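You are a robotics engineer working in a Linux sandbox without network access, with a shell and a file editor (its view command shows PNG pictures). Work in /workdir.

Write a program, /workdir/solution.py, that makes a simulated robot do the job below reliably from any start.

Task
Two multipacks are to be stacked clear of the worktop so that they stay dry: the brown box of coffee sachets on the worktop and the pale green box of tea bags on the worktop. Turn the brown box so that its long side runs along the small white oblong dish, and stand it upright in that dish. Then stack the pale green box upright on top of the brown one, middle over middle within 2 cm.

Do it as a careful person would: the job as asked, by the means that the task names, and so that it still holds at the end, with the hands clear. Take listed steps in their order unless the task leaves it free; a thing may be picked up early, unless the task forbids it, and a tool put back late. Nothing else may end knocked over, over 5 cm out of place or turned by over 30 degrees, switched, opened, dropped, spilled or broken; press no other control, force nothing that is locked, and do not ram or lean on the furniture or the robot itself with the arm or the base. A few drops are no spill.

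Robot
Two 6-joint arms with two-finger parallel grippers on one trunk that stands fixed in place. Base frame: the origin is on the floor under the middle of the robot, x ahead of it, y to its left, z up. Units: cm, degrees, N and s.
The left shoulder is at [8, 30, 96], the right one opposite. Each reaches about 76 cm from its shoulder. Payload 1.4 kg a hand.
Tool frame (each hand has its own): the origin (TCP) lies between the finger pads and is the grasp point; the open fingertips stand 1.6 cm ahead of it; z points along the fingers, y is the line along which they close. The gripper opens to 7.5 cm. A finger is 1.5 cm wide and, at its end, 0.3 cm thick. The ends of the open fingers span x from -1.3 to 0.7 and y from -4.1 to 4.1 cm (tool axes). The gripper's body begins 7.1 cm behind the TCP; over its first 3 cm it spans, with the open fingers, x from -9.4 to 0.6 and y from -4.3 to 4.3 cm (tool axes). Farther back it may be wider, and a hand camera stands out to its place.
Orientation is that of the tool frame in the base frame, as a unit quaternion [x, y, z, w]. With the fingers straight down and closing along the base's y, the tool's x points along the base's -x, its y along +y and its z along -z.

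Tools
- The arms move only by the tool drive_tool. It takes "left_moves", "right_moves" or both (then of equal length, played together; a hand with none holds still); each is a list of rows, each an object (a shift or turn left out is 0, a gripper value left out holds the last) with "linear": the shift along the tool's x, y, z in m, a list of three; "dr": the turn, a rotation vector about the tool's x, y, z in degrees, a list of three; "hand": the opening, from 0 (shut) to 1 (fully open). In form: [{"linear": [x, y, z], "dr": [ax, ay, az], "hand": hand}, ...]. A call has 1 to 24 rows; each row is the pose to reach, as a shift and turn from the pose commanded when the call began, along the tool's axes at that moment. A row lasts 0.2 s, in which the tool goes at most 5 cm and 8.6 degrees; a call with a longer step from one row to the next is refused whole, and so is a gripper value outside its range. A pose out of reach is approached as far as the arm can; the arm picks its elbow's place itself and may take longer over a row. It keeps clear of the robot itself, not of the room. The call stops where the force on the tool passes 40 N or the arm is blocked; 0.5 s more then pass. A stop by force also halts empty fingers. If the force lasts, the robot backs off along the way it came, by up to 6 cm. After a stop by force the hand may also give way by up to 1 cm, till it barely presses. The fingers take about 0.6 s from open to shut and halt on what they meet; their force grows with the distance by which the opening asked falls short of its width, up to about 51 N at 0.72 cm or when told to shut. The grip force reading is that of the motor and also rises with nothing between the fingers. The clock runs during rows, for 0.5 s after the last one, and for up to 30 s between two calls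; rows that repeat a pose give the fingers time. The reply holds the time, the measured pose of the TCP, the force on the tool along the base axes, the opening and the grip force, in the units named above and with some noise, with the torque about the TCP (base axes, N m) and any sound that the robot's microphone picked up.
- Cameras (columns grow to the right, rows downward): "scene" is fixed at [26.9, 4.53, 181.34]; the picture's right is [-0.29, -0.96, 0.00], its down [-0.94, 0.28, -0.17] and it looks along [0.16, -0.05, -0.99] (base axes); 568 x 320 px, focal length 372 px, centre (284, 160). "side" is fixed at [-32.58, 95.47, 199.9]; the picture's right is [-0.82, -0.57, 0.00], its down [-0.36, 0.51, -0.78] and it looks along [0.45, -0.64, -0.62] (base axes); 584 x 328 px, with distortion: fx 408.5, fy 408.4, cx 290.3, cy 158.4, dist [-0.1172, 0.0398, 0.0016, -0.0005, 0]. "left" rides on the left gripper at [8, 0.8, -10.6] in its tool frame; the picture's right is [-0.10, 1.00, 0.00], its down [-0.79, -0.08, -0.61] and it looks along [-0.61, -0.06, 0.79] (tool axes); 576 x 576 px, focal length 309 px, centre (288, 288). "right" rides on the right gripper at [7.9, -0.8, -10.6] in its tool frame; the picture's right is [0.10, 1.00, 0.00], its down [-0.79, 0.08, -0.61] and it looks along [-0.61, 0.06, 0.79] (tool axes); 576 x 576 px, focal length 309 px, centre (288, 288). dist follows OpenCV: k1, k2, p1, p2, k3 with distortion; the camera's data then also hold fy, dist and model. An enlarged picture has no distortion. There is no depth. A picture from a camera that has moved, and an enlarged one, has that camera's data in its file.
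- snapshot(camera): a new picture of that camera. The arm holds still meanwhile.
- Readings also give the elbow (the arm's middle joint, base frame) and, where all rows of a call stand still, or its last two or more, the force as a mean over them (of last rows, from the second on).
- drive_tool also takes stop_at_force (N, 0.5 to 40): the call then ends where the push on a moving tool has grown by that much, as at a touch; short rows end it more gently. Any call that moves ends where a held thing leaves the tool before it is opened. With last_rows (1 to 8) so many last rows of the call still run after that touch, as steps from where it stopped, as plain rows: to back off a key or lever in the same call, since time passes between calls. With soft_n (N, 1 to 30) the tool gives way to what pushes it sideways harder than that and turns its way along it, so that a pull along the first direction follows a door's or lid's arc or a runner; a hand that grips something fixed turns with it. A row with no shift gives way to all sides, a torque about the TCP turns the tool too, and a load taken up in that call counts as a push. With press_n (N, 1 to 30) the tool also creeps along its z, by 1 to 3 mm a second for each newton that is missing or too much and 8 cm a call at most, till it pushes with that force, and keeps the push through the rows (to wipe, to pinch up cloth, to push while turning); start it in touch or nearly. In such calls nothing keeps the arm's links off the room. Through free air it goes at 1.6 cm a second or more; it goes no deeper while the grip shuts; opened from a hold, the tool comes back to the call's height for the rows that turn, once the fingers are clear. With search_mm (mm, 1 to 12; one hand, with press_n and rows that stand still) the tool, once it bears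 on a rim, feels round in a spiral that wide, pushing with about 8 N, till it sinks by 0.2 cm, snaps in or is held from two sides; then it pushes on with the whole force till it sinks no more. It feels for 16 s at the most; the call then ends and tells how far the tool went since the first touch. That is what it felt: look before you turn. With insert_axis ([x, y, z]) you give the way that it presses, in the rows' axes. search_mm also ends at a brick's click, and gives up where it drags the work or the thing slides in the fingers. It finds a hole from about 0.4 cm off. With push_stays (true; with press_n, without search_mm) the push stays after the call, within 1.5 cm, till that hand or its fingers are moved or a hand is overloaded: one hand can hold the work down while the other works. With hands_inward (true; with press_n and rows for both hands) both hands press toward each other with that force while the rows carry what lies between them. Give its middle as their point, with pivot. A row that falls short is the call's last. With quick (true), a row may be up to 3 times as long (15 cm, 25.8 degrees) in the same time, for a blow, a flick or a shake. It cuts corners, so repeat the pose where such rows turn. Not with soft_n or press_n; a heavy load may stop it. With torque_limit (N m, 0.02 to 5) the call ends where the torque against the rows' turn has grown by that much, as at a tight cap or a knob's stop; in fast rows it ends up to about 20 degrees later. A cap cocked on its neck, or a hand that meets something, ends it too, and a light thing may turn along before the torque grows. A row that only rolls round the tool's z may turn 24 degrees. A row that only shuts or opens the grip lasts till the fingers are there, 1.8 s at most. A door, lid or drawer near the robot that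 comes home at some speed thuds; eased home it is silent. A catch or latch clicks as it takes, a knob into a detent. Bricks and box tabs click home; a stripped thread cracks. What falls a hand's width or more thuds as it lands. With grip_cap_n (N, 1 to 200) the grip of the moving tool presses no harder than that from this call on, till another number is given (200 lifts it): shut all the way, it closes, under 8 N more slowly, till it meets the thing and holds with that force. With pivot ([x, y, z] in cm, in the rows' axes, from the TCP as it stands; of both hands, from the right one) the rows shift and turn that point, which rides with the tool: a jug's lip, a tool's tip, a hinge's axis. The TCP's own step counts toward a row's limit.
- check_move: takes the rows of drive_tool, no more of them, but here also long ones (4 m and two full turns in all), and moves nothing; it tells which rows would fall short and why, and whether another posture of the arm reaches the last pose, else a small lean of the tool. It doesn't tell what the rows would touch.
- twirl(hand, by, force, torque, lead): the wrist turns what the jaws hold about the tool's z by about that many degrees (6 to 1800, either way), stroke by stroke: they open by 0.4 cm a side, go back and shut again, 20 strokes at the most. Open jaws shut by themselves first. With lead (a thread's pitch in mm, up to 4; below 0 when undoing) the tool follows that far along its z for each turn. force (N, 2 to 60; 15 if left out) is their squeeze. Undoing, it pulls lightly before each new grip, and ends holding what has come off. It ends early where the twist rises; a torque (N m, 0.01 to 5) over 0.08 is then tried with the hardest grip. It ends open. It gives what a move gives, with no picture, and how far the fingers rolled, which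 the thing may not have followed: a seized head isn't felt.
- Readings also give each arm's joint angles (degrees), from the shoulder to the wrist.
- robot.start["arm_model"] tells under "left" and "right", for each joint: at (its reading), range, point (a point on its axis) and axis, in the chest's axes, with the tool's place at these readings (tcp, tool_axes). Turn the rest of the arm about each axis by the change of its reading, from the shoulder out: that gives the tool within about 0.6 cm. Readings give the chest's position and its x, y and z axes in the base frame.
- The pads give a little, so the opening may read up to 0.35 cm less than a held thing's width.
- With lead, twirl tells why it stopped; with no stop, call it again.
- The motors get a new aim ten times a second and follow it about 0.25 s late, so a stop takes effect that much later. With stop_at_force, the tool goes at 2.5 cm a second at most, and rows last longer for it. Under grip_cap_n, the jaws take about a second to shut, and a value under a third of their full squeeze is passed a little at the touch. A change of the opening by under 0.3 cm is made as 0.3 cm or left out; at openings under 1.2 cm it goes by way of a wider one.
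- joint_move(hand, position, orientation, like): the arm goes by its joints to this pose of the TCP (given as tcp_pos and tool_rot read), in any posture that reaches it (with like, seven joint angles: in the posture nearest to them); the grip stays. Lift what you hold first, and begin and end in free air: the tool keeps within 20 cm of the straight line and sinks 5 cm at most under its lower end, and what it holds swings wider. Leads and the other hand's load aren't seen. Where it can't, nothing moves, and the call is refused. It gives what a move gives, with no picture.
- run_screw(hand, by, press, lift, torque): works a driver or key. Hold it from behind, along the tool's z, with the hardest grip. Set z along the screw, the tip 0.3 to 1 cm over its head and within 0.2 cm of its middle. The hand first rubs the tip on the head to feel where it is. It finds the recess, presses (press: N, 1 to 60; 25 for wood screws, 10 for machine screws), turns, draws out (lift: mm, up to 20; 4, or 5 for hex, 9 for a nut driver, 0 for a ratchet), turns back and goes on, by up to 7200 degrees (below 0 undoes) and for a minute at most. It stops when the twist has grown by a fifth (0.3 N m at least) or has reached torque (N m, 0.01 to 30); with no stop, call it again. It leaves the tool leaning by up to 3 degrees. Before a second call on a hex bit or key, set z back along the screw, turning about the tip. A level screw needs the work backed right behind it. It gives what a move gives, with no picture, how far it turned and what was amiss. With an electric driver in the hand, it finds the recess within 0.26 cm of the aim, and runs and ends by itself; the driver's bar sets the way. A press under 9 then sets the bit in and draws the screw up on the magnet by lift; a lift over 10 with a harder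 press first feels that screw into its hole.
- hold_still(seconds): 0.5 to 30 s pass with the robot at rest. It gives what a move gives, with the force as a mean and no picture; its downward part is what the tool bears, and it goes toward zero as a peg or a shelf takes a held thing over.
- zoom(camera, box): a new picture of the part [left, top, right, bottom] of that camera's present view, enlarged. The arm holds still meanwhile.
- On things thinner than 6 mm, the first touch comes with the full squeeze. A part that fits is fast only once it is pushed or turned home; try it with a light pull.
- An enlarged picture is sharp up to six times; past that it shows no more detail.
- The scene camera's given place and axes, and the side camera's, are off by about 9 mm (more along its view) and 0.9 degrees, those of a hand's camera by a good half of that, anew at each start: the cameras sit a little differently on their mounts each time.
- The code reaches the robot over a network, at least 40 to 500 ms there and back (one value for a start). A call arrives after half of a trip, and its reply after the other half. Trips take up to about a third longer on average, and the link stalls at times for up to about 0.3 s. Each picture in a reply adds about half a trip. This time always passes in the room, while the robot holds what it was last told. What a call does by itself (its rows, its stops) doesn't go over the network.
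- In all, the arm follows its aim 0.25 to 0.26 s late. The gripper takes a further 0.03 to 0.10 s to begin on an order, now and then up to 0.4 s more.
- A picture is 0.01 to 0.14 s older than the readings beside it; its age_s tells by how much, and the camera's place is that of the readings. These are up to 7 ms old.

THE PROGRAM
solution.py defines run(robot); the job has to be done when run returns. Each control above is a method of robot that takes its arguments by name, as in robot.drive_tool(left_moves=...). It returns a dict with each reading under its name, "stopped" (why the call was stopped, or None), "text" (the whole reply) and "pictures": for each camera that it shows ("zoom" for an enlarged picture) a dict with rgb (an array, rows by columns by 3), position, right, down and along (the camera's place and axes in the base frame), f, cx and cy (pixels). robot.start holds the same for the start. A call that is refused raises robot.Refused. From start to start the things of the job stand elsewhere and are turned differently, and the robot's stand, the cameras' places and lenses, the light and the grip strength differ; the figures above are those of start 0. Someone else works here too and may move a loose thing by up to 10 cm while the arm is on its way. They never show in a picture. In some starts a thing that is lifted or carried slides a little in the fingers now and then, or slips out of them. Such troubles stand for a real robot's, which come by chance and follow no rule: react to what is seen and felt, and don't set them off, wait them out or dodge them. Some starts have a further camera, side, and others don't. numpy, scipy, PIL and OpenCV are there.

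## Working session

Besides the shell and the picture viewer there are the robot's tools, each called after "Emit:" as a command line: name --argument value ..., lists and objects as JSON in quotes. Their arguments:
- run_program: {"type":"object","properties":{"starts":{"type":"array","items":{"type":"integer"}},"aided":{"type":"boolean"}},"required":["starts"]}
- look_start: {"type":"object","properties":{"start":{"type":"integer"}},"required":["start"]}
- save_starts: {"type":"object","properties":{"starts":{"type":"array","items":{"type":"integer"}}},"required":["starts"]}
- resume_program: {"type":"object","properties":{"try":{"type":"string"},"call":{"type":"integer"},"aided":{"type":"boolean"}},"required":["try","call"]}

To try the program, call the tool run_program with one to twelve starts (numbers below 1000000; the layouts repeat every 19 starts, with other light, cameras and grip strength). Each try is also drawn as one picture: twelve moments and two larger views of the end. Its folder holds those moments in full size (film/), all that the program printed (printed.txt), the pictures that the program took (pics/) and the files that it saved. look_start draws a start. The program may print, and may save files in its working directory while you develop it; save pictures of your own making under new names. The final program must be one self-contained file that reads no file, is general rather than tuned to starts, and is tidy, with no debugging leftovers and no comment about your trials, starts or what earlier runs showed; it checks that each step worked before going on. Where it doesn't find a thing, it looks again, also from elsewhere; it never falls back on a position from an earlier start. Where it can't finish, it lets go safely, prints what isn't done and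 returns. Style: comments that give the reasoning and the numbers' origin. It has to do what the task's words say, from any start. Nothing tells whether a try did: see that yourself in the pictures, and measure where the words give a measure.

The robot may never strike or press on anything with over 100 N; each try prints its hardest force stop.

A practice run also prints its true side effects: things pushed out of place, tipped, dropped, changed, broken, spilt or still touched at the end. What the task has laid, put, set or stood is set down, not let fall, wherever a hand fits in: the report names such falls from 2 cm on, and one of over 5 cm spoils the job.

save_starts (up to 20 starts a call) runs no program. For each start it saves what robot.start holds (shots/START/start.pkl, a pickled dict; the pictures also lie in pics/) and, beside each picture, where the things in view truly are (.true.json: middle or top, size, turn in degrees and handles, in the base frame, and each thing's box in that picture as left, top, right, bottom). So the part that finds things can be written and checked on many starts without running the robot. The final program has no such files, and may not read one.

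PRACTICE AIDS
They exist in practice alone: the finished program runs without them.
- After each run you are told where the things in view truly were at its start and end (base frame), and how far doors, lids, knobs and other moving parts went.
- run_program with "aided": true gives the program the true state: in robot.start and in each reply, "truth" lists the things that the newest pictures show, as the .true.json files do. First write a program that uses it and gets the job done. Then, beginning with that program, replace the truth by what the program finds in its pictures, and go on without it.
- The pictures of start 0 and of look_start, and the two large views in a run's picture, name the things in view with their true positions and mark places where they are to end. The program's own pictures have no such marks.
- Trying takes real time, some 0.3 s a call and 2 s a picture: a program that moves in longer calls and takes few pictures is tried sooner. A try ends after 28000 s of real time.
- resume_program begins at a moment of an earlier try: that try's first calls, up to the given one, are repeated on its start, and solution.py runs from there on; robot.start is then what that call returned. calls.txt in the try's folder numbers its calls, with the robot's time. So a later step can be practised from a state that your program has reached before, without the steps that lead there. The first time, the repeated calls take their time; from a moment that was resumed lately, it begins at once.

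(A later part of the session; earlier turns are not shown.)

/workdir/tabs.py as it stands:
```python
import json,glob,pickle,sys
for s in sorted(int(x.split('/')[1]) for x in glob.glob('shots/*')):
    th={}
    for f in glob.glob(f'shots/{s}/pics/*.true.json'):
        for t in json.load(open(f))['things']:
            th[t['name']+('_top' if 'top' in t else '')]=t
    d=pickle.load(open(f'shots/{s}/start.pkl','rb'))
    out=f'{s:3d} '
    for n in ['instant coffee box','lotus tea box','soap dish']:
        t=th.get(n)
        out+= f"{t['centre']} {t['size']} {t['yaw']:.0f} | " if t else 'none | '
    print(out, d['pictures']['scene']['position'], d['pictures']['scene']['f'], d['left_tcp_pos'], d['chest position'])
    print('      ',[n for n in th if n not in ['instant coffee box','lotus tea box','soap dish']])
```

```bash
cd /workdir; python3 tabs.py | grep -v "^       " | tail -19 | cut -c1-200
python3 - <<'E'
from PIL import Image
W=Image.new('RGB',(1200,340*3))
for i,s in enumerate([7,8,9,10,11,13]):
    im=Image.open(f'/workdir/shots/{s}/pics/000_side.png')
    W.paste(im,((i%2)*600,(i//2)*340))
W.save('/tmp/a.png')
E
```

```text
 19 [52.6, -13.2, 87.1] [7.5, 4.5, 13.0] -135 | [49.1, 12.7, 86.5] [7.5, 4.5, 13.0] -135 | [36.0, -7.8, 80.8] [11.0, 8.0, 1.6] -142 |  [ 90.78 -57.48 118.91] 381.6 [39.61, 30.07, 88.6] [0.0, -0.0, 95.
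 20 [52.6, -13.2, 87.1] [7.5, 4.5, 13.0] -135 | [51.7, 5.6, 86.5] [7.5, 4.5, 13.0] -135 | [34.4, -4.9, 80.8] [11.0, 8.0, 1.6] 104 |  [ 33.1   -5.48 181.67] 439.6 [39.83, 30.01, 88.44] [-0.02, -0.0, 95
 21 [52.6, -13.2, 87.1] [7.5, 4.5, 13.0] -135 | [44.5, 8.2, 86.5] [7.5, 4.5, 13.0] -135 | [35.4, -3.5, 80.8] [11.0, 8.0, 1.6] -3 |  [ 26.6   17.17 178.93] 334.6 [39.92, 30.3, 88.53] [0.0, -0.01, 96.0]
 22 [63.2, -9.6, 87.1] [7.5, 4.5, 13.0] -135 | [56.6, 11.5, 86.5] [7.5, 4.5, 13.0] -135 | [48.7, -8.0, 80.8] [11.0, 8.0, 1.6] -14 |  [ 29.63   4.83 216.17] 439.6 [39.67, 29.76, 88.49] [0.01, -0.0, 95.
 23 [59.7, -13.2, 87.1] [7.5, 4.5, 13.0] -135 | [57.1, 10.3, 86.5] [7.5, 4.5, 13.0] -135 | [52.3, -0.9, 80.8] [11.0, 8.0, 1.6] -30 |  [ 30.76  -2.17 216.08] 439.6 [39.7, 30.16, 89.14] [-0.0, 0.02, 96.
 24 [63.2, -9.6, 87.1] [7.5, 4.5, 13.0] -135 | [69.4, 19.3, 86.5] [7.5, 4.5, 13.0] -135 | [57.3, 4.2, 80.8] [11.0, 8.0, 1.6] 128 |  [ 42.07  -5.46 185.45] 439.6 [39.75, 29.67, 88.62] [-0.01, -0.0, 96.
 25 [56.1, -16.7, 87.1] [7.5, 4.5, 13.0] -135 | [57.7, 18.4, 86.5] [7.5, 4.5, 13.0] -135 | [40.5, -4.2, 80.8] [11.0, 8.0, 1.6] 171 |  [ 34.46 -24.24 178.25] 439.6 [39.76, 30.03, 88.52] [0.02, -0.0, 96
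 26 [56.1, -16.7, 87.1] [7.5, 4.5, 13.0] -135 | [50.8, 9.3, 86.5] [7.5, 4.5, 13.0] -135 | [40.0, -1.6, 80.8] [11.0, 8.0, 1.6] 52 |  [ 35.09  -7.34 182.58] 439.6 [39.84, 30.19, 88.72] [-0.01, -0.01, 96
 27 [63.2, -16.7, 87.1] [7.5, 4.5, 13.0] -135 | [54.4, 5.4, 86.5] [7.5, 4.5, 13.0] -135 | [50.6, -8.4, 80.8] [11.0, 8.0, 1.6] -101 |  [ 30.96 -13.83 218.52] 439.6 [39.66, 29.8, 88.67] [-0.0, 0.01, 96.
 28 [59.7, -6.1, 87.1] [7.5, 4.5, 13.0] -135 | [58.6, 14.6, 86.5] [7.5, 4.5, 13.0] -135 | [48.6, 3.7, 80.8] [11.0, 8.0, 1.6] 89 |  [104.35 -38.36 131.63] 424.2 [39.8, 29.74, 88.59] [0.01, -0.03, 95.99
 29 [56.1, -9.6, 87.1] [7.5, 4.5, 13.0] -135 | [61.0, 18.8, 86.5] [7.5, 4.5, 13.0] -135 | [36.9, -3.0, 80.8] [11.0, 8.0, 1.6] -121 |  [ 74.71 -69.87 116.64] 383.9 [39.77, 29.73, 88.69] [-0.01, 0.01, 9
 30 [56.1, -9.6, 87.1] [7.5, 4.5, 13.0] -135 | [54.9, 20.4, 86.5] [7.5, 4.5, 13.0] -135 | [39.0, -3.8, 80.8] [11.0, 8.0, 1.6] 21 |  [ 33.54  -1.16 183.54] 431.2 [39.7, 29.73, 88.57] [-0.02, -0.01, 96.
 31 [52.6, -13.2, 87.1] [7.5, 4.5, 13.0] -135 | [47.0, 11.7, 86.5] [7.5, 4.5, 13.0] -135 | [39.4, -0.4, 80.8] [11.0, 8.0, 1.6] -114 |  [ 23.99  10.62 179.61] 381.3 [39.82, 30.13, 88.49] [-0.0, -0.0, 9
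 32 [59.7, -13.2, 87.1] [7.5, 4.5, 13.0] -135 | [61.2, 5.3, 86.5] [7.5, 4.5, 13.0] -135 | [45.0, 2.2, 80.8] [11.0, 8.0, 1.6] 70 |  [ 37.99 -10.71 181.9 ] 439.6 [39.83, 30.1, 88.5] [-0.0, -0.01, 96.01]
 33 [59.7, -13.2, 87.1] [7.5, 4.5, 13.0] -135 | [59.1, 14.8, 86.5] [7.5, 4.5, 13.0] -135 | [49.5, 0.8, 80.8] [11.0, 8.0, 1.6] 102 |  [ 40.28  -8.87 181.58] 439.6 [39.74, 29.96, 88.52] [0.01, 0.01, 96.
 34 [59.7, -13.2, 87.1] [7.5, 4.5, 13.0] -135 | [61.7, 5.9, 86.5] [7.5, 4.5, 13.0] -135 | [43.4, -1.6, 80.8] [11.0, 8.0, 1.6] 46 |  [ 38.27 -10.66 181.28] 439.6 [39.6, 29.94, 88.8] [-0.0, 0.01, 96.01]
 35 [56.1, -16.7, 87.1] [7.5, 4.5, 13.0] -135 | [46.0, -2.3, 86.5] [7.5, 4.5, 13.0] -135 | [40.0, -13.4, 80.8] [11.0, 8.0, 1.6] 40 |  [ 32.34 -11.74 181.8 ] 439.6 [39.49, 29.88, 89.29] [0.01, -0.01, 9
 36 [63.2, -16.7, 87.1] [7.5, 4.5, 13.0] -135 | [56.7, 9.3, 86.5] [7.5, 4.5, 13.0] -135 | [51.6, -8.6, 80.8] [11.0, 8.0, 1.6] -169 |  [ 26.03  21.03 215.43] 439.6 [39.65, 29.78, 88.51] [0.01, -0.0, 95
 37 [56.1, -16.7, 87.1] [7.5, 4.5, 13.0] -135 | [51.2, 9.3, 86.5] [7.5, 4.5, 13.0] -135 | [42.6, 0.2, 80.8] [11.0, 8.0, 1.6] 46 |  [ 25.26 -11.   216.32] 439.6 [39.61, 29.84, 88.78] [-0.0, 0.02, 96.0]
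```

View /tmp/a.png

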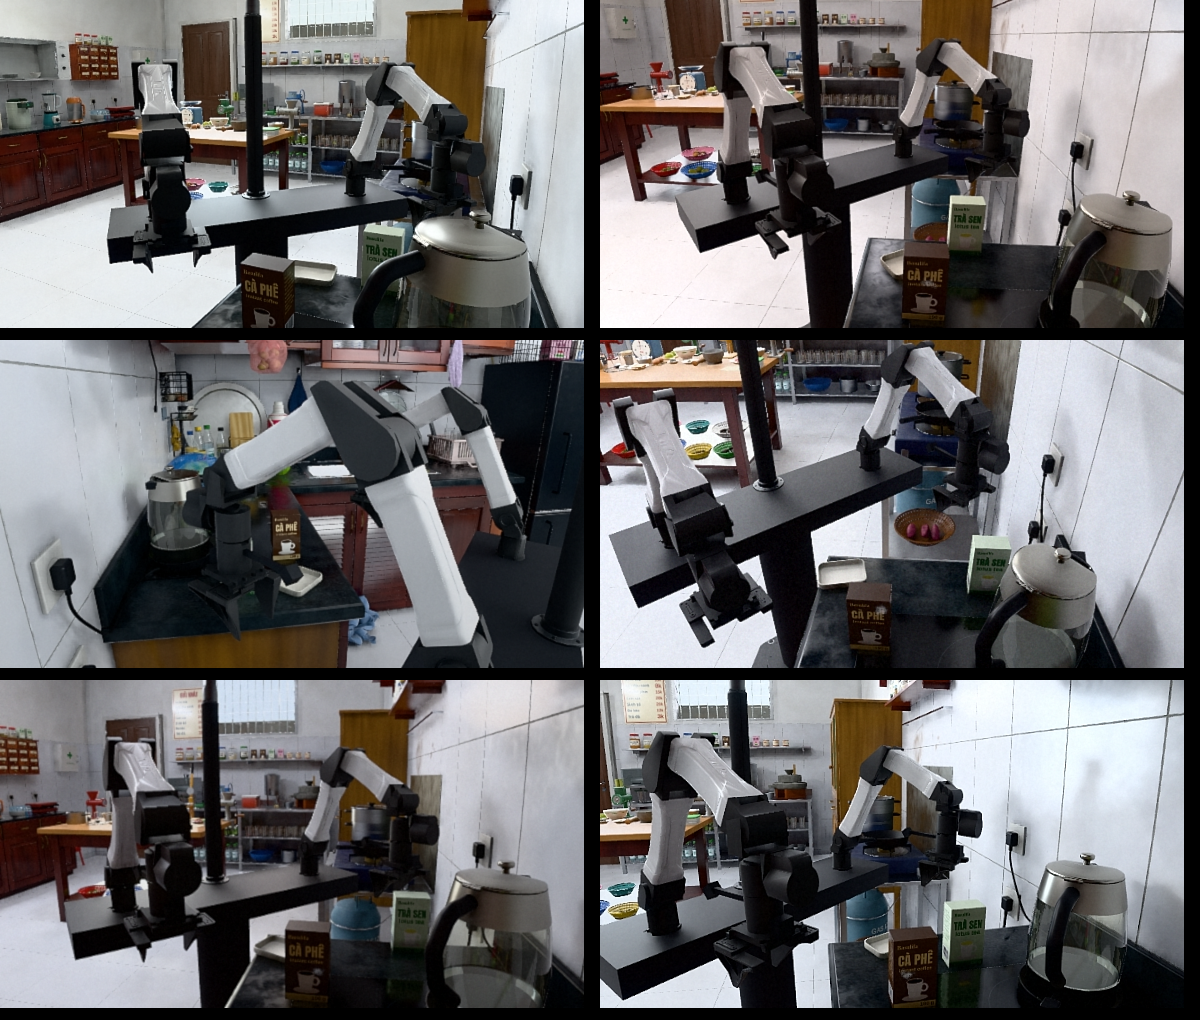

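```bash
mkdir -p /workdir/dev; cd /workdir/dev; cat > kin.py <<'E'
import numpy as np, json, glob, pickle
def ik(side,p,R):
    b=np.array([6,30*side,96.]); x,y,z=R.T
    W=p-16.6*z-4.42*x-b
    psi=np.arctan2(W[1],W[0]); r=np.array([np.cos(psi),np.sin(psi),0]); n=np.array([-r[1],r[0],0])
    s=z@n; d=z-s*n; d/=np.linalg.norm(d)
    pitch=np.degrees(np.arctan2(d@r,d[2]))%360
    x0=np.cross(n,d)   # x at zero roll
    roll=np.degrees(np.arctan2(np.cross(x0,x)@z,x0@x))
    P=W-7.41*d; a=P@r-2; h=P[2]; D=np.hypot(a,h)
    L1,L2=26.4,25.22
    slack=L1+L2-D
    if slack<0: return None,slack
    e=np.degrees(np.arccos((D*D-L1*L1-L2*L2)/(2*L1*L2)))
    q2=np.degrees(np.arctan2(a,h))-np.degrees(np.arctan2(L2*np.sin(np.radians(e)),L1+L2*np.cos(np.radians(e))))
    q3=e+13.76; q4=pitch-q2-q3
    q=np.array([np.degrees(psi),q2,q3,q4,np.degrees(np.arcsin(s)),roll])
    lo=np.array([-148,-88,2,-88,-88,-118]);hi=np.array([148,118,175,88,88,118])
    return q,min(np.min(q-lo),np.min(hi-q),slack*5)
def tool(head,tilt):
    h=np.radians(head);t=np.radians(tilt)
    u=np.array([np.cos(h),np.sin(h),0]);up=np.array([0,0,1.])
    z=u*np.sin(t)-up*np.cos(t); x=-u*np.cos(t)-up*np.sin(t)
    return np.array([x,np.cross(z,x),z]).T
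def things(s):
    th={}
    for f in glob.glob(f'/workdir/shots/{s}/pics/*.true.json'):
        for t in json.load(open(f))['things']:
            if 'top' not in t: th[t['name']]=t
    return th
def ok(side,c,head,tilt,lift=4,m=6):
    R=tool(head,tilt); u=np.array([np.cos(np.radians(head)),np.sin(np.radians(head)),0])
    p=np.array(c)+[0,0,3.5]-u*1.0*np.sin(np.radians(tilt))
    return all(ik(side,pp,R)[1]>m for pp in (p,p+[0,0,lift],p-R[:,2]*6))
if __name__=='__main__':
  for s in range(19):
    th=things(s); B=th['instant coffee box'];G=th['lotus tea box'];D=th['soap dish']
    print(s,B['centre'][:2],G['centre'][:2],D['centre'][:2],D['yaw']%180)
    for nm,O,z in(('brown',B,86.9),('green',G,99.9)):
      for side in(1,-1):
        pk={t:[h for h in (45,-135) if ok(side,O['centre'],h,t)] for t in range(-20,101,10)}
        pl={t:[h for h in (D['yaw'],D['yaw']+180) if ok(side,D['centre'][:2]+[z],h,t)] for t in range(-20,101,10)}
        print('   ',nm,'L' if side>0 else 'R','pick',[t for t in pk if pk[t]],'both',[t for t in pk if pk[t] and pl[t]])
E
python3 kin.py | sed 's/, /,/g'
```

```text
0 [52.6,-13.2] [49.1,12.7] [36.0,-7.8] 38.0
    brown L pick [] both []
    brown R pick [20,30,40,50,60,70,80] both [20,30,40,50,60,70]
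    green L pick [-20,-10,20,30,40,50,60,70] both []
    green R pick [40,50,60,70,80,90] both [40,50,60,70,80,90]
1 [52.6,-13.2] [51.7,5.6] [34.4,-4.9] 104.0
    brown L pick [] both []
    brown R pick [20,30,40,50,60,70,80] both [20,30,40,50,60,70]
    green L pick [] both []
    green R pick [40,50,60,70,80,90] both []
2 [52.6,-13.2] [44.5,8.2] [35.4,-3.5] 177.0
    brown L pick [] both []
    brown R pick [20,30,40,50,60,70,80] both [20,30,40,50,60,70,80]
    green L pick [-20,-10,20,30,40,50] both [40,50]
    green R pick [30,40,50,60,70,80] both [40,50,60,70,80]
3 [63.2,-9.6] [56.6,11.5] [48.7,-8.0] 166.0
    brown L pick [] both []
    brown R pick [50,60,70,80,90] both [50,60,70,80,90]
    green L pick [50,60,70,80] both [60,70,80]
    green R pick [50,60,70,80,90] both [50,60,70,80,90]
4 [59.7,-13.2] [57.1,10.3] [52.3,-0.9] 150.0
    brown L pick [] both []
    brown R pick [40,50,60,70,80,90] both [50,60,70,80]
    green L pick [60,70,80] both [60,70,80]
    green R pick [50,60,70,80,90] both [80]
5 [63.2,-9.6] [69.4,19.3] [57.3,4.2] 128.0
    brown L pick [] both []
    brown R pick [50,60,70,80,90] both []
    green L pick [80,90] both [80,90]
    green R pick [] both []
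6 [56.1,-16.7] [57.7,18.4] [40.5,-4.2] 171.0
    brown L pick [] both []
    brown R pick [30,40,50,60,70,80,90] both [30,40,50,60,70,80]
    green L pick [40,50,60,70,80] both [40,50,60,70,80]
    green R pick [70,80,90,100] both [70,80,90]
7 [56.1,-16.7] [50.8,9.3] [40.0,-1.6] 52.0
    brown L pick [] both []
    brown R pick [30,40,50,60,70,80,90] both [30,40,50,60,70,80]
    green L pick [-20,40,50,60,70] both []
    green R pick [40,50,60,70,80,90] both [40,50,60,70,80,90]
8 [63.2,-16.7] [54.4,5.4] [50.6,-8.4] 79.0
    brown L pick [] both []
    brown R pick [40,50,60,70,80,90] both [40,50,60,70,80,90]
    green L pick [] both []
    green R pick [40,50,60,70,80,90] both [50,60,70,80,90]
9 [59.7,-6.1] [58.6,14.6] [48.6,3.7] 89.0
    brown L pick [] both []
    brown R pick [40,50,60,70,80,90] both [40,50,60,70,80,90]
    green L pick [50,60,70,80] both [60,70,80]
    green R pick [60,70,80,90,100] both [60,70,80,90]
10 [56.1,-9.6] [61.0,18.8] [36.9,-3.0] 59.0
    brown L pick [] both []
    brown R pick [30,40,50,60,70,80,90] both [30,40,50,60,70,80]
    green L pick [50,60,70,80,90] both []
    green R pick [80,90,100] both [80,90,100]
11 [56.1,-9.6] [54.9,20.4] [39.0,-3.8] 21.0
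    brown L pick [] both []
    brown R pick [30,40,50,60,70,80,90] both [30,40,50,60,70,80]
    green L pick [30,40,50,60,70,80] both []
    green R pick [70,80,90,100] both [70,80,90,100]
12 [52.6,-13.2] [47.0,11.7] [39.4,-0.4] 66.0
    brown L pick [] both []
    brown R pick [20,30,40,50,60,70,80] both [20,30,40,50,60,70,80]
    green L pick [-20,-10,20,30,40,50,60,70] both []
    green R pick [40,50,60,70,80,90] both [40,50,60,70,80,90]
13 [59.7,-13.2] [61.2,5.3] [45.0,2.2] 70.0
    brown L pick [] both []
    brown R pick [40,50,60,70,80,90] both [40,50,60,70,80]
    green L pick [] both []
    green R pick [60,70,80,90] both [60,70,80,90]
14 [59.7,-13.2] [59.1,14.8] [49.5,0.8] 102.0
    brown L pick [] both []
    brown R pick [40,50,60,70,80,90] both [50,60,70,80]
    green L pick [50,60,70,80] both [50,60,70,80]
    green R pick [60,70,80,90,100] both []
15 [59.7,-13.2] [61.7,5.9] [43.4,-1.6] 46.0
    brown L pick [] both []
    brown R pick [40,50,60,70,80,90] both [40,50,60,70,80]
    green L pick [] both []
    green R pick [60,70,80,90] both [60,70,80,90]
16 [56.1,-16.7] [46.0,-2.3] [40.0,-13.4] 40.0
    brown L pick [] both []
    brown R pick [30,40,50,60,70,80,90] both [30,40,50,60,70]
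    green L pick [] both []
    green R pick [20,30,40,50,60,70,80] both [30,40,50,60,70,80]
17 [63.2,-16.7] [56.7,9.3] [51.6,-8.6] 11.0
    brown L pick [] both []
    brown R pick [40,50,60,70,80,90] both [40,50,60,70,80]
    green L pick [70] both []
    green R pick [50,60,70,80,90] both [50,60,70,80,90]
18 [56.1,-16.7] [51.2,9.3] [42.6,0.2] 46.0
    brown L pick [] both []
    brown R pick [30,40,50,60,70,80,90] both [30,40,50,60,70,80]
    green L pick [-20,40,50,60,70] both []
    green R pick [40,50,60,70,80,90] both [40,50,60,70,80,90]
```

```bash
cd /workdir/dev; cat > tri.py <<'E'
import numpy as np,pickle,cv2
from kin import things
def cam(s,c): return pickle.load(open(f'/workdir/shots/{s}/start.pkl','rb'))['pictures'][c]
def ray(s,c,u,v):
    p=cam(s,c); x=np.array([(u-p['cx'])/p['f'],(v-p['cy'])/p['f']])
    if 'dist' in p:
        K=np.array([[p['f'],0,p['cx']],[0,p['fy'],p['cy']],[0,0,1]]); x=cv2.undistortPoints(np.array([[[u,v]]],float),K,p['dist'])[0,0]
    d=p['right']*x[0]+p['down']*x[1]+p['along']; o=p['position']-np.r_[things(s)['instant coffee box']['centre'][:2],0]
    return o,d/np.linalg.norm(d)
def tri(rs):
    A=sum(np.eye(3)-np.outer(d,d) for o,d in rs); b=sum((np.eye(3)-np.outer(d,d))@o for o,d in rs)
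    X=np.linalg.solve(A,b); return X.round(1),[np.linalg.norm(np.cross(X-o,d)).round(1) for o,d in rs]
print('hood corner rel. brown',tri([ray(15,'scene',392,268),ray(16,'scene',414,114),ray(3,'scene',362,130),ray(10,'scene',388,222),ray(4,'scene',379,112)]))
print('cabinet corner',tri([ray(0,'scene',215,148),ray(2,'scene',228,152),ray(12,'scene',243,166),ray(0,'side',262,77),ray(5,'side',276,98)]))
print('hood bracket',tri([ray(14,'scene',528,45),ray(3,'side',455,132)]))
E
python3 tri.py
python3 - <<'E'
from PIL import Image
W=Image.new('RGB',(1500,1000))
for i,(s,c,b) in enumerate([(4,'side',(100,90,225,290)),(8,'side',(120,90,245,290)),(1,'side',(70,100,230,320)),(13,'side',(300,80,425,205)),(7,'side',(390,80,515,240)),(11,'side',(380,70,505,230))]):
    im=Image.open(f'/workdir/shots/{s}/pics/000_{c}.png').crop(b); k=min(500/im.width,500/im.height)
    im=im.point(lambda v:255*(v/255)**.55)
    W.paste(im.resize((int(im.width*k),int(im.height*k)),Image.LANCZOS),((i%3)*500,(i//3)*500))
W.save('/tmp/a.png')
E
```

```text
hood corner rel. brown (array([-15.1,  -1.7, 155.7]), [np.float64(1.3), np.float64(0.4), np.float64(0.5), np.float64(0.4), np.float64(1.2)])
cabinet corner (array([-16. ,  24. , 143.9]), [np.float64(1.7), np.float64(0.8), np.float64(0.8), np.float64(0.3), np.float64(2.4)])
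hood bracket (array([ 29.1, -42.2, 142.3]), [np.float64(0.0), np.float64(0.0)])
```

View /tmp/a.png

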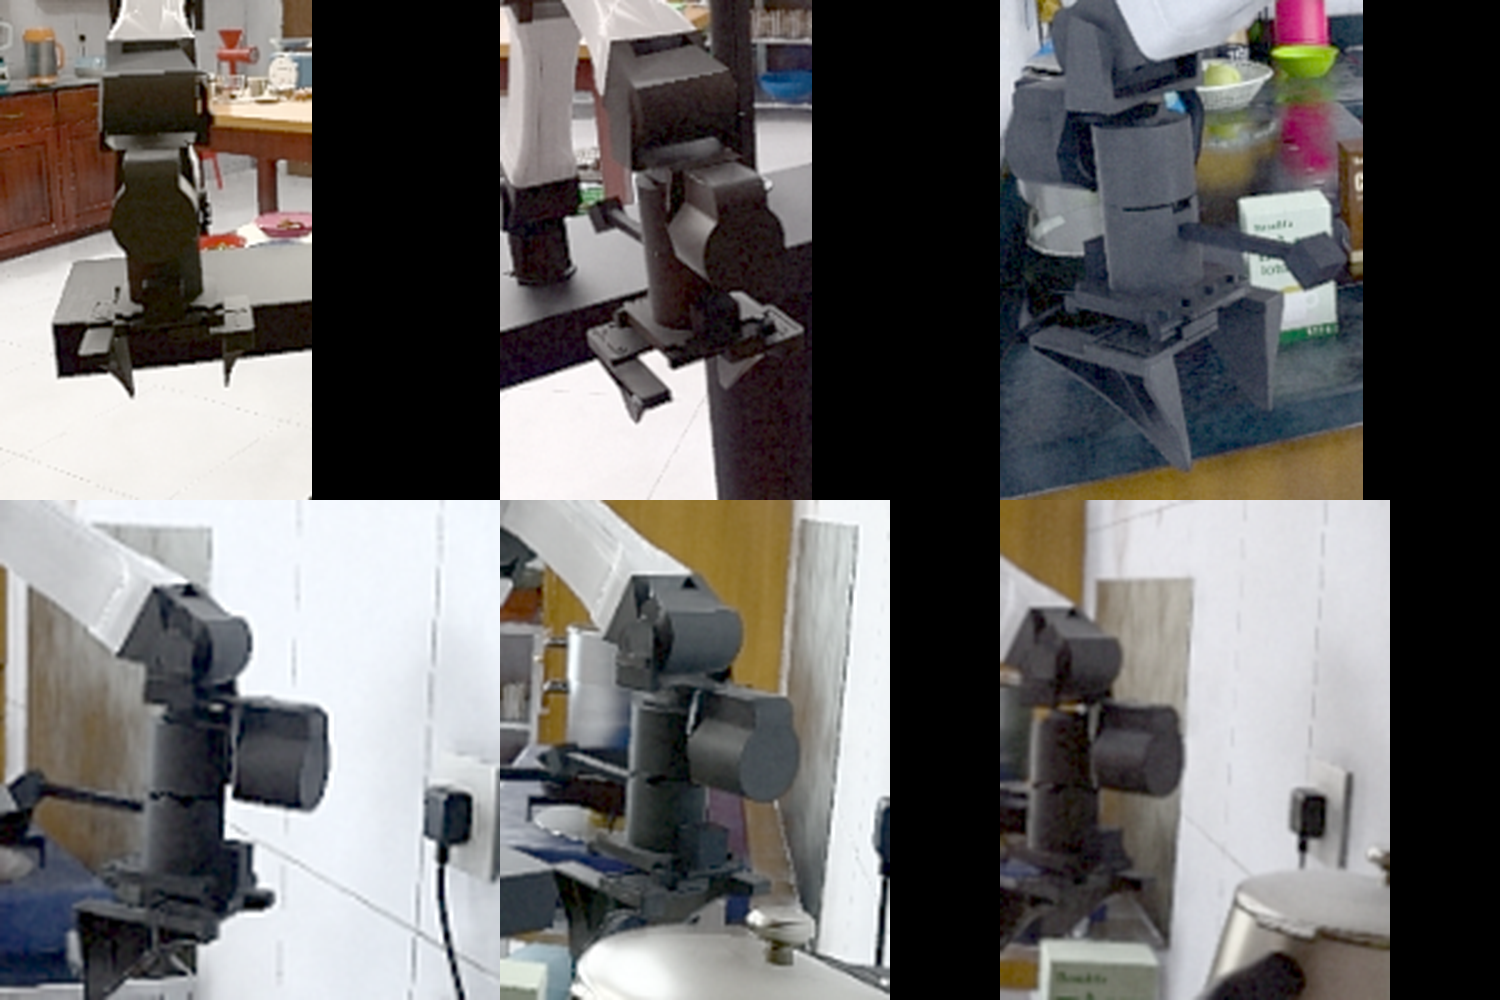

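```bash
cd /workdir; cat > solution.py <<'E'
import numpy as np, pickle
from scipy.spatial.transform import Rotation as Rot, Slerp
def tool(head,tilt):
    h=np.radians(head);t=np.radians(tilt)
    u=np.array([np.cos(h),np.sin(h),0]);up=np.array([0,0,1.])
    z=u*np.sin(t)-up*np.cos(t); x=-u*np.cos(t)-up*np.sin(t)
    return np.array([x,np.cross(z,x),z]).T
def run(robot):
    log=[robot.start]; st={'r':robot.start}
    def pose(n): r=st['r']; return np.array(r[n+'_tcp_pos']),Rot.from_quat(r[n+'_tool_rot']).as_matrix()
    def go(goals,n=None):
        kw={}
        N=n or max(int(max(np.linalg.norm(g[0]-pose(k)[0])/2.5,np.degrees(Rot.from_matrix(pose(k)[1].T@g[1]).magnitude())/5))+2 for k,g in goals.items())
        for k,(p,R) in goals.items():
            p0,R0=pose(k); d=R0.T@(p-p0)/100; w=np.degrees(Rot.from_matrix(R0.T@R).as_rotvec())
            s=[(1-np.cos(np.pi*(i+1)/N))/2 for i in range(N)]
            kw[k+'_moves']=[dict(linear=list(d*a),dr=list(w*a)) for a in s]
        r=robot.drive_tool(**kw); st['r']=r; log.append(r)
        for k,(p,R) in goals.items():
            p0,R0=pose(k); print(k,N,r['t'],r['stopped'],'err',(p0-p).round(2),np.degrees(Rot.from_matrix(R0@R.T).as_rotvec()).round(2),r[k+'_contact_force'],list(r['pictures']))
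        return r
    g={'left':(np.array([38,29,101.]),tool(-15,20)),'right':(np.array([38,-29,101.]),tool(15,20))}
    r=go(g); print(r['text'])
    g={'left':(np.array([38,24,106.]),tool(-55,42)),'right':(np.array([38,-24,106.]),tool(55,42))}
    go(g); go(g,2); go(g,2); go(g,2)
    for c in('left','right','scene'):
        r=robot.snapshot(camera=c); log.append(r); print(r['text'][:300])
    r=robot.zoom(camera='left',box=[144,0,432,288]); log.append(r); print({k:(v if k!='rgb' else v.shape) for k,v in r['pictures']['zoom'].items()})
    r=robot.zoom(camera='scene',box=[200,60,360,220]); log.append(r); print({k:(v if k!='rgb' else v.shape) for k,v in r['pictures']['zoom'].items()})
    p,R=pose('right')
    for i in range(6): go({'right':(p+[0,0,-0.3*(i+1)],R)},1)
    for i in range(4): go({'right':(p+[0,0.3*(i+1),-1.8],R)},1)
    r=robot.hold_still(seconds=1); print(r['text'])
    pickle.dump(log,open('log.pkl','wb'))
E
```

```text
(no output)
```

Emit:
run_program --starts '[0]' --aided true

```text
start 0: the program ran to its end; ended at 20 s after 21 calls; force stops 0; side effects: none; picture: runs/003_start0/film.png
truly, at the start (base frame, cm): instant coffee box middle [52.6, -13.2, 87.1], turned -135.0 degrees; soap dish top [36.0, -7.8, 80.4], turned -142.0 degrees; lotus tea box middle [49.1, 12.7, 86.5], turned -135.0 degrees; hob plug middle [52.9, 44.4, 80.0], turned -45.0 degrees; kettle plug middle [52.9, 44.4, 100.0], turned -45.0 degrees; soap dish middle [36.0, -7.8, 80.8], turned -142.0 degrees; kettle cord middle [62.9, 31.4, 83.9]; first ring key middle [59.0, -18.0, 80.6], slid to -0.0 (shut 0.0, open 0.2); hob minus key middle [67.5, -26.5, 80.6], slid to -0.0 (shut 0.0, open 0.2); hob cord middle [40.0, 13.7, 50.6]; kettle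 switch middle [74.4, -6.9, 84.4], turned to 0.0 degrees (shut 0.0, open 14.0)
truly, at the end (base frame, cm): instant coffee box middle [52.6, -13.2, 87.1], turned -135.0 degrees; soap dish top [36.0, -7.8, 80.4], turned -142.0 degrees; lotus tea box middle [49.1, 12.7, 86.5], turned -135.0 degrees; kettle plug middle [52.9, 44.4, 100.0], turned -45.0 degrees; soap dish middle [36.0, -7.8, 80.8], turned -142.0 degrees; first ring key middle [59.0, -18.0, 80.6], slid to -0.0 (shut 0.0, open 0.2); kettle cord middle [62.9, 31.4, 83.9]; hob plug middle [52.9, 44.4, 80.0], turned -45.0 degrees; hob minus key middle [67.5, -26.5, 80.6], slid to -0.0 (shut 0.0, open 0.2); kettle lid middle [75.8, 3.6, 103.9], turned to -0.0 degrees (shut 0.0, open 82.0); kettle switch middle [74.4, -6.9, 84.4], turned to 0.0 degrees (shut 0.0, open 14.0)
truly, parts that move: first ring key slides from 0 (shut) to 2 (open) mm: -0 at the start, -0 to -0 on the way, -0 at the end; hob minus key slides from 0 (shut) to 2 (open) mm: -0 at the start, -0 to -0 on the way, -0 at the end; kettle switch turns from 0 (shut) to 14 (open) degrees: 0 at the start, 0 to 0 on the way, 0 at the end; kettle lid turns from 0 (shut) to 82 (open) degrees: -0 at the start, -0 to -0 on the way, -0 at the end; hob power key slides from 0 (shut) to 2 (open) mm: -0 at the start, -0 to -0 on the way, -0 at the end
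 [-0.05 -0.01  0.29] [ 0.03 -0.75  0.37] [-0.9, 0.7, -1.9] []
left 2 7.0 None err [ 0.09 -0.02  0.3 ] [-0.23 -0.55  0.07] [0.5, -0.2, 1.2] []
right 2 7.0 None err [-0.07  0.01  0.2 ] [-0.02 -0.41  0.47] [-1.4, 1.4, -0.2] []
left 2 8.2 None err [ 0.02 -0.12  0.05] [-0.13 -0.12 -0.04] [-3.6, 0.3, -2.1] []
right 2 8.2 None err [-0.07  0.07  0.11] [ 0.29  0.13 -0.01] [-2.5, -0.5, -0.4] []
taken
taken
taken
{'position': array([ 31.21,  35.13, 108.57]), 'right': array([0.8564, 0.5121, 0.0673]), 'down': array([ 0.034 , -0.1859,  0.982 ]), 'along': array([ 0.5153, -0.8386, -0.1765]), 'f': 618.9, 'cx': 288.0, 'cy': 576.0, 'age_s': 0.038, 'rgb': (576, 576, 3)}
{'position': array([ 26.9 ,   4.53, 181.34]), 'right': array([-0.287 , -0.9579,  0.    ]), 'down': array([-0.9446,  0.283 , -0.1664]), 'along': array([ 0.1594, -0.0478, -0.9861]), 'f': 743.8, 'cx': 292.0, 'cy': 200.0, 'age_s': 0.08, 'rgb': (320, 568, 3)}
right 1 10.5 None err [0.2  0.01 0.34] [-0.02 -0.42 -0.08] [-0.3, 0.5, 1.7] []
right 1 11.3 None err [ 0.01 -0.08 -0.41] [ 0.08  0.49 -0.16] [-0.5, 1.7, 1.0] []
right 1 12.2 None err [ 0.   -0.03 -0.09] [ 0.04  0.48 -0.06] [2.5, -1.3, 1.0] []
right 1 13.1 None err [0.09 0.04 0.07] [0.14 0.19 0.09] [3.0, -0.5, 2.8] []
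right 1 13.9 None err [ 0.    0.04 -0.01] [ 0.   -0.24 -0.07] [3.7, 0.1, 2.4] []
right 1 14.8 None err [ 0.04  0.07 -0.11] [ 0.03 -0.15  0.12] [2.2, -1.1, 1.6] []
right 1 15.7 None err [-0.09 -0.15 -0.13] [0.05 0.14 0.06] [0.6, -1.2, -0.2] []
right 1 16.5 None err [-0.07  0.09 -0.11] [ 0.14  0.36 -0.13] [0.9, -1.1, -0.3] []
right 1 17.4 None err [-0.05 -0.06 -0.06] [-0.02  0.28  0.03] [-0.4, -0.4, -2.3] []
right 1 18.2 None err [ 0.1  -0.05  0.1 ] [-0.26 -0.47  0.24] [1.8, -0.6, 0.5] []
t: 19.9
left_tcp_pos: [38.03, 23.91, 106.04]
left_tool_rot: [0.431, 0.827, -0.166, 0.319]
left_contact_force: [0.2, 1.0, -0.1]
left_mean force: [-0.8, 0.29, 0.04]
left_wrist_torque: [-0.03, -0.02, -0.01]
left_width: 7.5
left_grasp_force: 0.1
left_joint angles: [-0.8, -5.4, 0.0, 96.3, 62.1, 56.3, -47.5]
left_elbow: [5.51, 30.01, 122.29]
right_tcp_pos: [38.03, -22.78, 104.42]
right_tool_rot: [-0.433, 0.826, 0.165, 0.32]
right_contact_force: [1.6, -1.8, 0.9]
right_mean force: [1.94, -1.13, 0.08]
right_wrist_torque: [0.03, 0.02, 0.04]
right_width: 7.5
right_grasp_force: 0.1
right_joint angles: [1.6, -6.4, 0.0, 101.1, 56.9, 57.4, -45.2]
right_elbow: [5.1, -30.01, 122.21]
chest position: [0.02, 0.01, 96.01]
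chest axes: [[1.0, 0.0, 0.0], [0.0, 1.0, 0.0], [0.0, 0.0, 1.0]]
```

```bash
cd /workdir; ls runs/003_start0 runs/003_start0/pics; head -30 runs/003_start0/printed.txt | cut -c1-200; cat runs/003_start0/calls.txt | head -5 | cut -c1-200
cat > dev/mont.py <<'E'
import sys
from PIL import Image
def mont(files,out='/tmp/a.png',cols=3,w=576,gamma=1.0):
    ims=[Image.open(f).convert('RGB') if isinstance(f,str) else Image.fromarray(f) for f in files]
    ims=[i.resize((w,int(i.height*w/i.width)),Image.LANCZOS) if i.width!=w else i for i in ims]
    rows=[ims[i:i+cols] for i in range(0,len(ims),cols)]
    W=Image.new('RGB',(w*min(cols,len(ims)),sum(max(i.height for i in r) for r in rows)));y=0
    for r in rows:
        for k,i in enumerate(r): W.paste(i,(k*w,y))
        y+=max(i.height for i in r)
    if gamma!=1: W=W.point(lambda v:255*(v/255)**gamma)
    W.save(out)
if __name__=='__main__': mont(sys.argv[3:],cols=int(sys.argv[1]),w=int(sys.argv[2]))
E
python3 dev/mont.py 3 576 $(ls runs/003_start0/pics/*.png | grep -v 000_)
```

```text
runs/003_start0:
calls.txt
film
film.png
log.pkl
pics
printed.txt
solution.py

runs/003_start0/pics:
000_left.json
000_left.png
000_right.json
000_right.png
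000_scene.json
000_scene.png
000_side.json
000_side.png
007_left.json
007_left.png
008_right.json
008_right.png
009_scene.json
009_scene.png
010_zoom.json
010_zoom.png
011_zoom.json
011_zoom.png
left 7 2.0 None err [ 0.08  0.1  -0.55] [0.16 0.6  0.66] [0.3, 0.1, -2.5] []
right 7 2.0 None err [ 0.05 -0.09 -0.48] [-0.2   0.95 -0.67] [2.7, -0.5, -0.4] []
t: 2.0
left_tcp_pos: [38.08, 29.1, 100.45]
left_tool_rot: [0.123, 0.978, -0.021, 0.167]
left_contact_force: [0.3, 0.1, -2.5]
left_wrist_torque: [0.03, 0.0, 0.04]
left_width: 7.5
left_grasp_force: 0.1
left_joint angles: [1.0, 2.7, 0.0, 96.0, 62.4, 85.6, -12.7]
left_elbow: [9.21, 29.9, 122.4]
right_tcp_pos: [38.05, -29.09, 100.52]
right_tool_rot: [-0.123, 0.979, 0.021, 0.164]
right_contact_force: [2.7, -0.5, -0.4]
right_wrist_torque: [0.02, 0.05, 0.0]
right_width: 7.5
right_grasp_force: 0.0
right_joint angles: [1.1, 2.9, 0.0, 95.6, 63.0, 85.6, -12.5]
right_elbow: [9.41, -29.9, 122.4]
left joints allow a turn about the tool's z of: [110.0, -140.0]
right joints allow a turn about the tool's z of: [140.0, -110.0]
chest position: [0.02, 0.01, 96.01]
chest axes: [[1.0, 0.0, 0.0], [0.0, 1.0, 0.0], [0.0, 0.0, 1.0]]
left 11 4.9 None err [-0.2  -0.1   0.17] [ 0.49 -0.08 -0.47] [-1.1, -0.7, -3.8] []
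right 11 4.9 None err [-0.23  0.02 -0.03] [ 0.01 -0.06  0.25] [-0.1, 1.0, -1.1] []
left 2 6.0 None err [-0.16  0.02  0.2 ] [-0.06 -0.16 -0.23] [-0.3, -0.6, -0.5] []
right 2 6.0 None err [-0.05 -0.01  0.29] [ 0.03 -0.75  0.37] [-0.9, 0.7, -1.9] []
left 2 7.0 None err [ 0.09 -0.02  0.3 ] [-0.23 -0.55  0.07] [0.5, -0.2, 1.2] []
right 2 7.0 None err [-0.07  0.01  0.2 ] [-0.02 -0.41  0.47] [-1.4, 1.4, -0.2] []
left 2 8.2 None err [ 0.02 -0.12  0.05] [-0.13 -0.12 -0.04] [-3.6, 0.3, -2.1] []
1 2.0 s drive_tool
2 4.9 s drive_tool
3 6.0 s drive_tool
4 7.0 s drive_tool
5 8.2 s drive_tool
```

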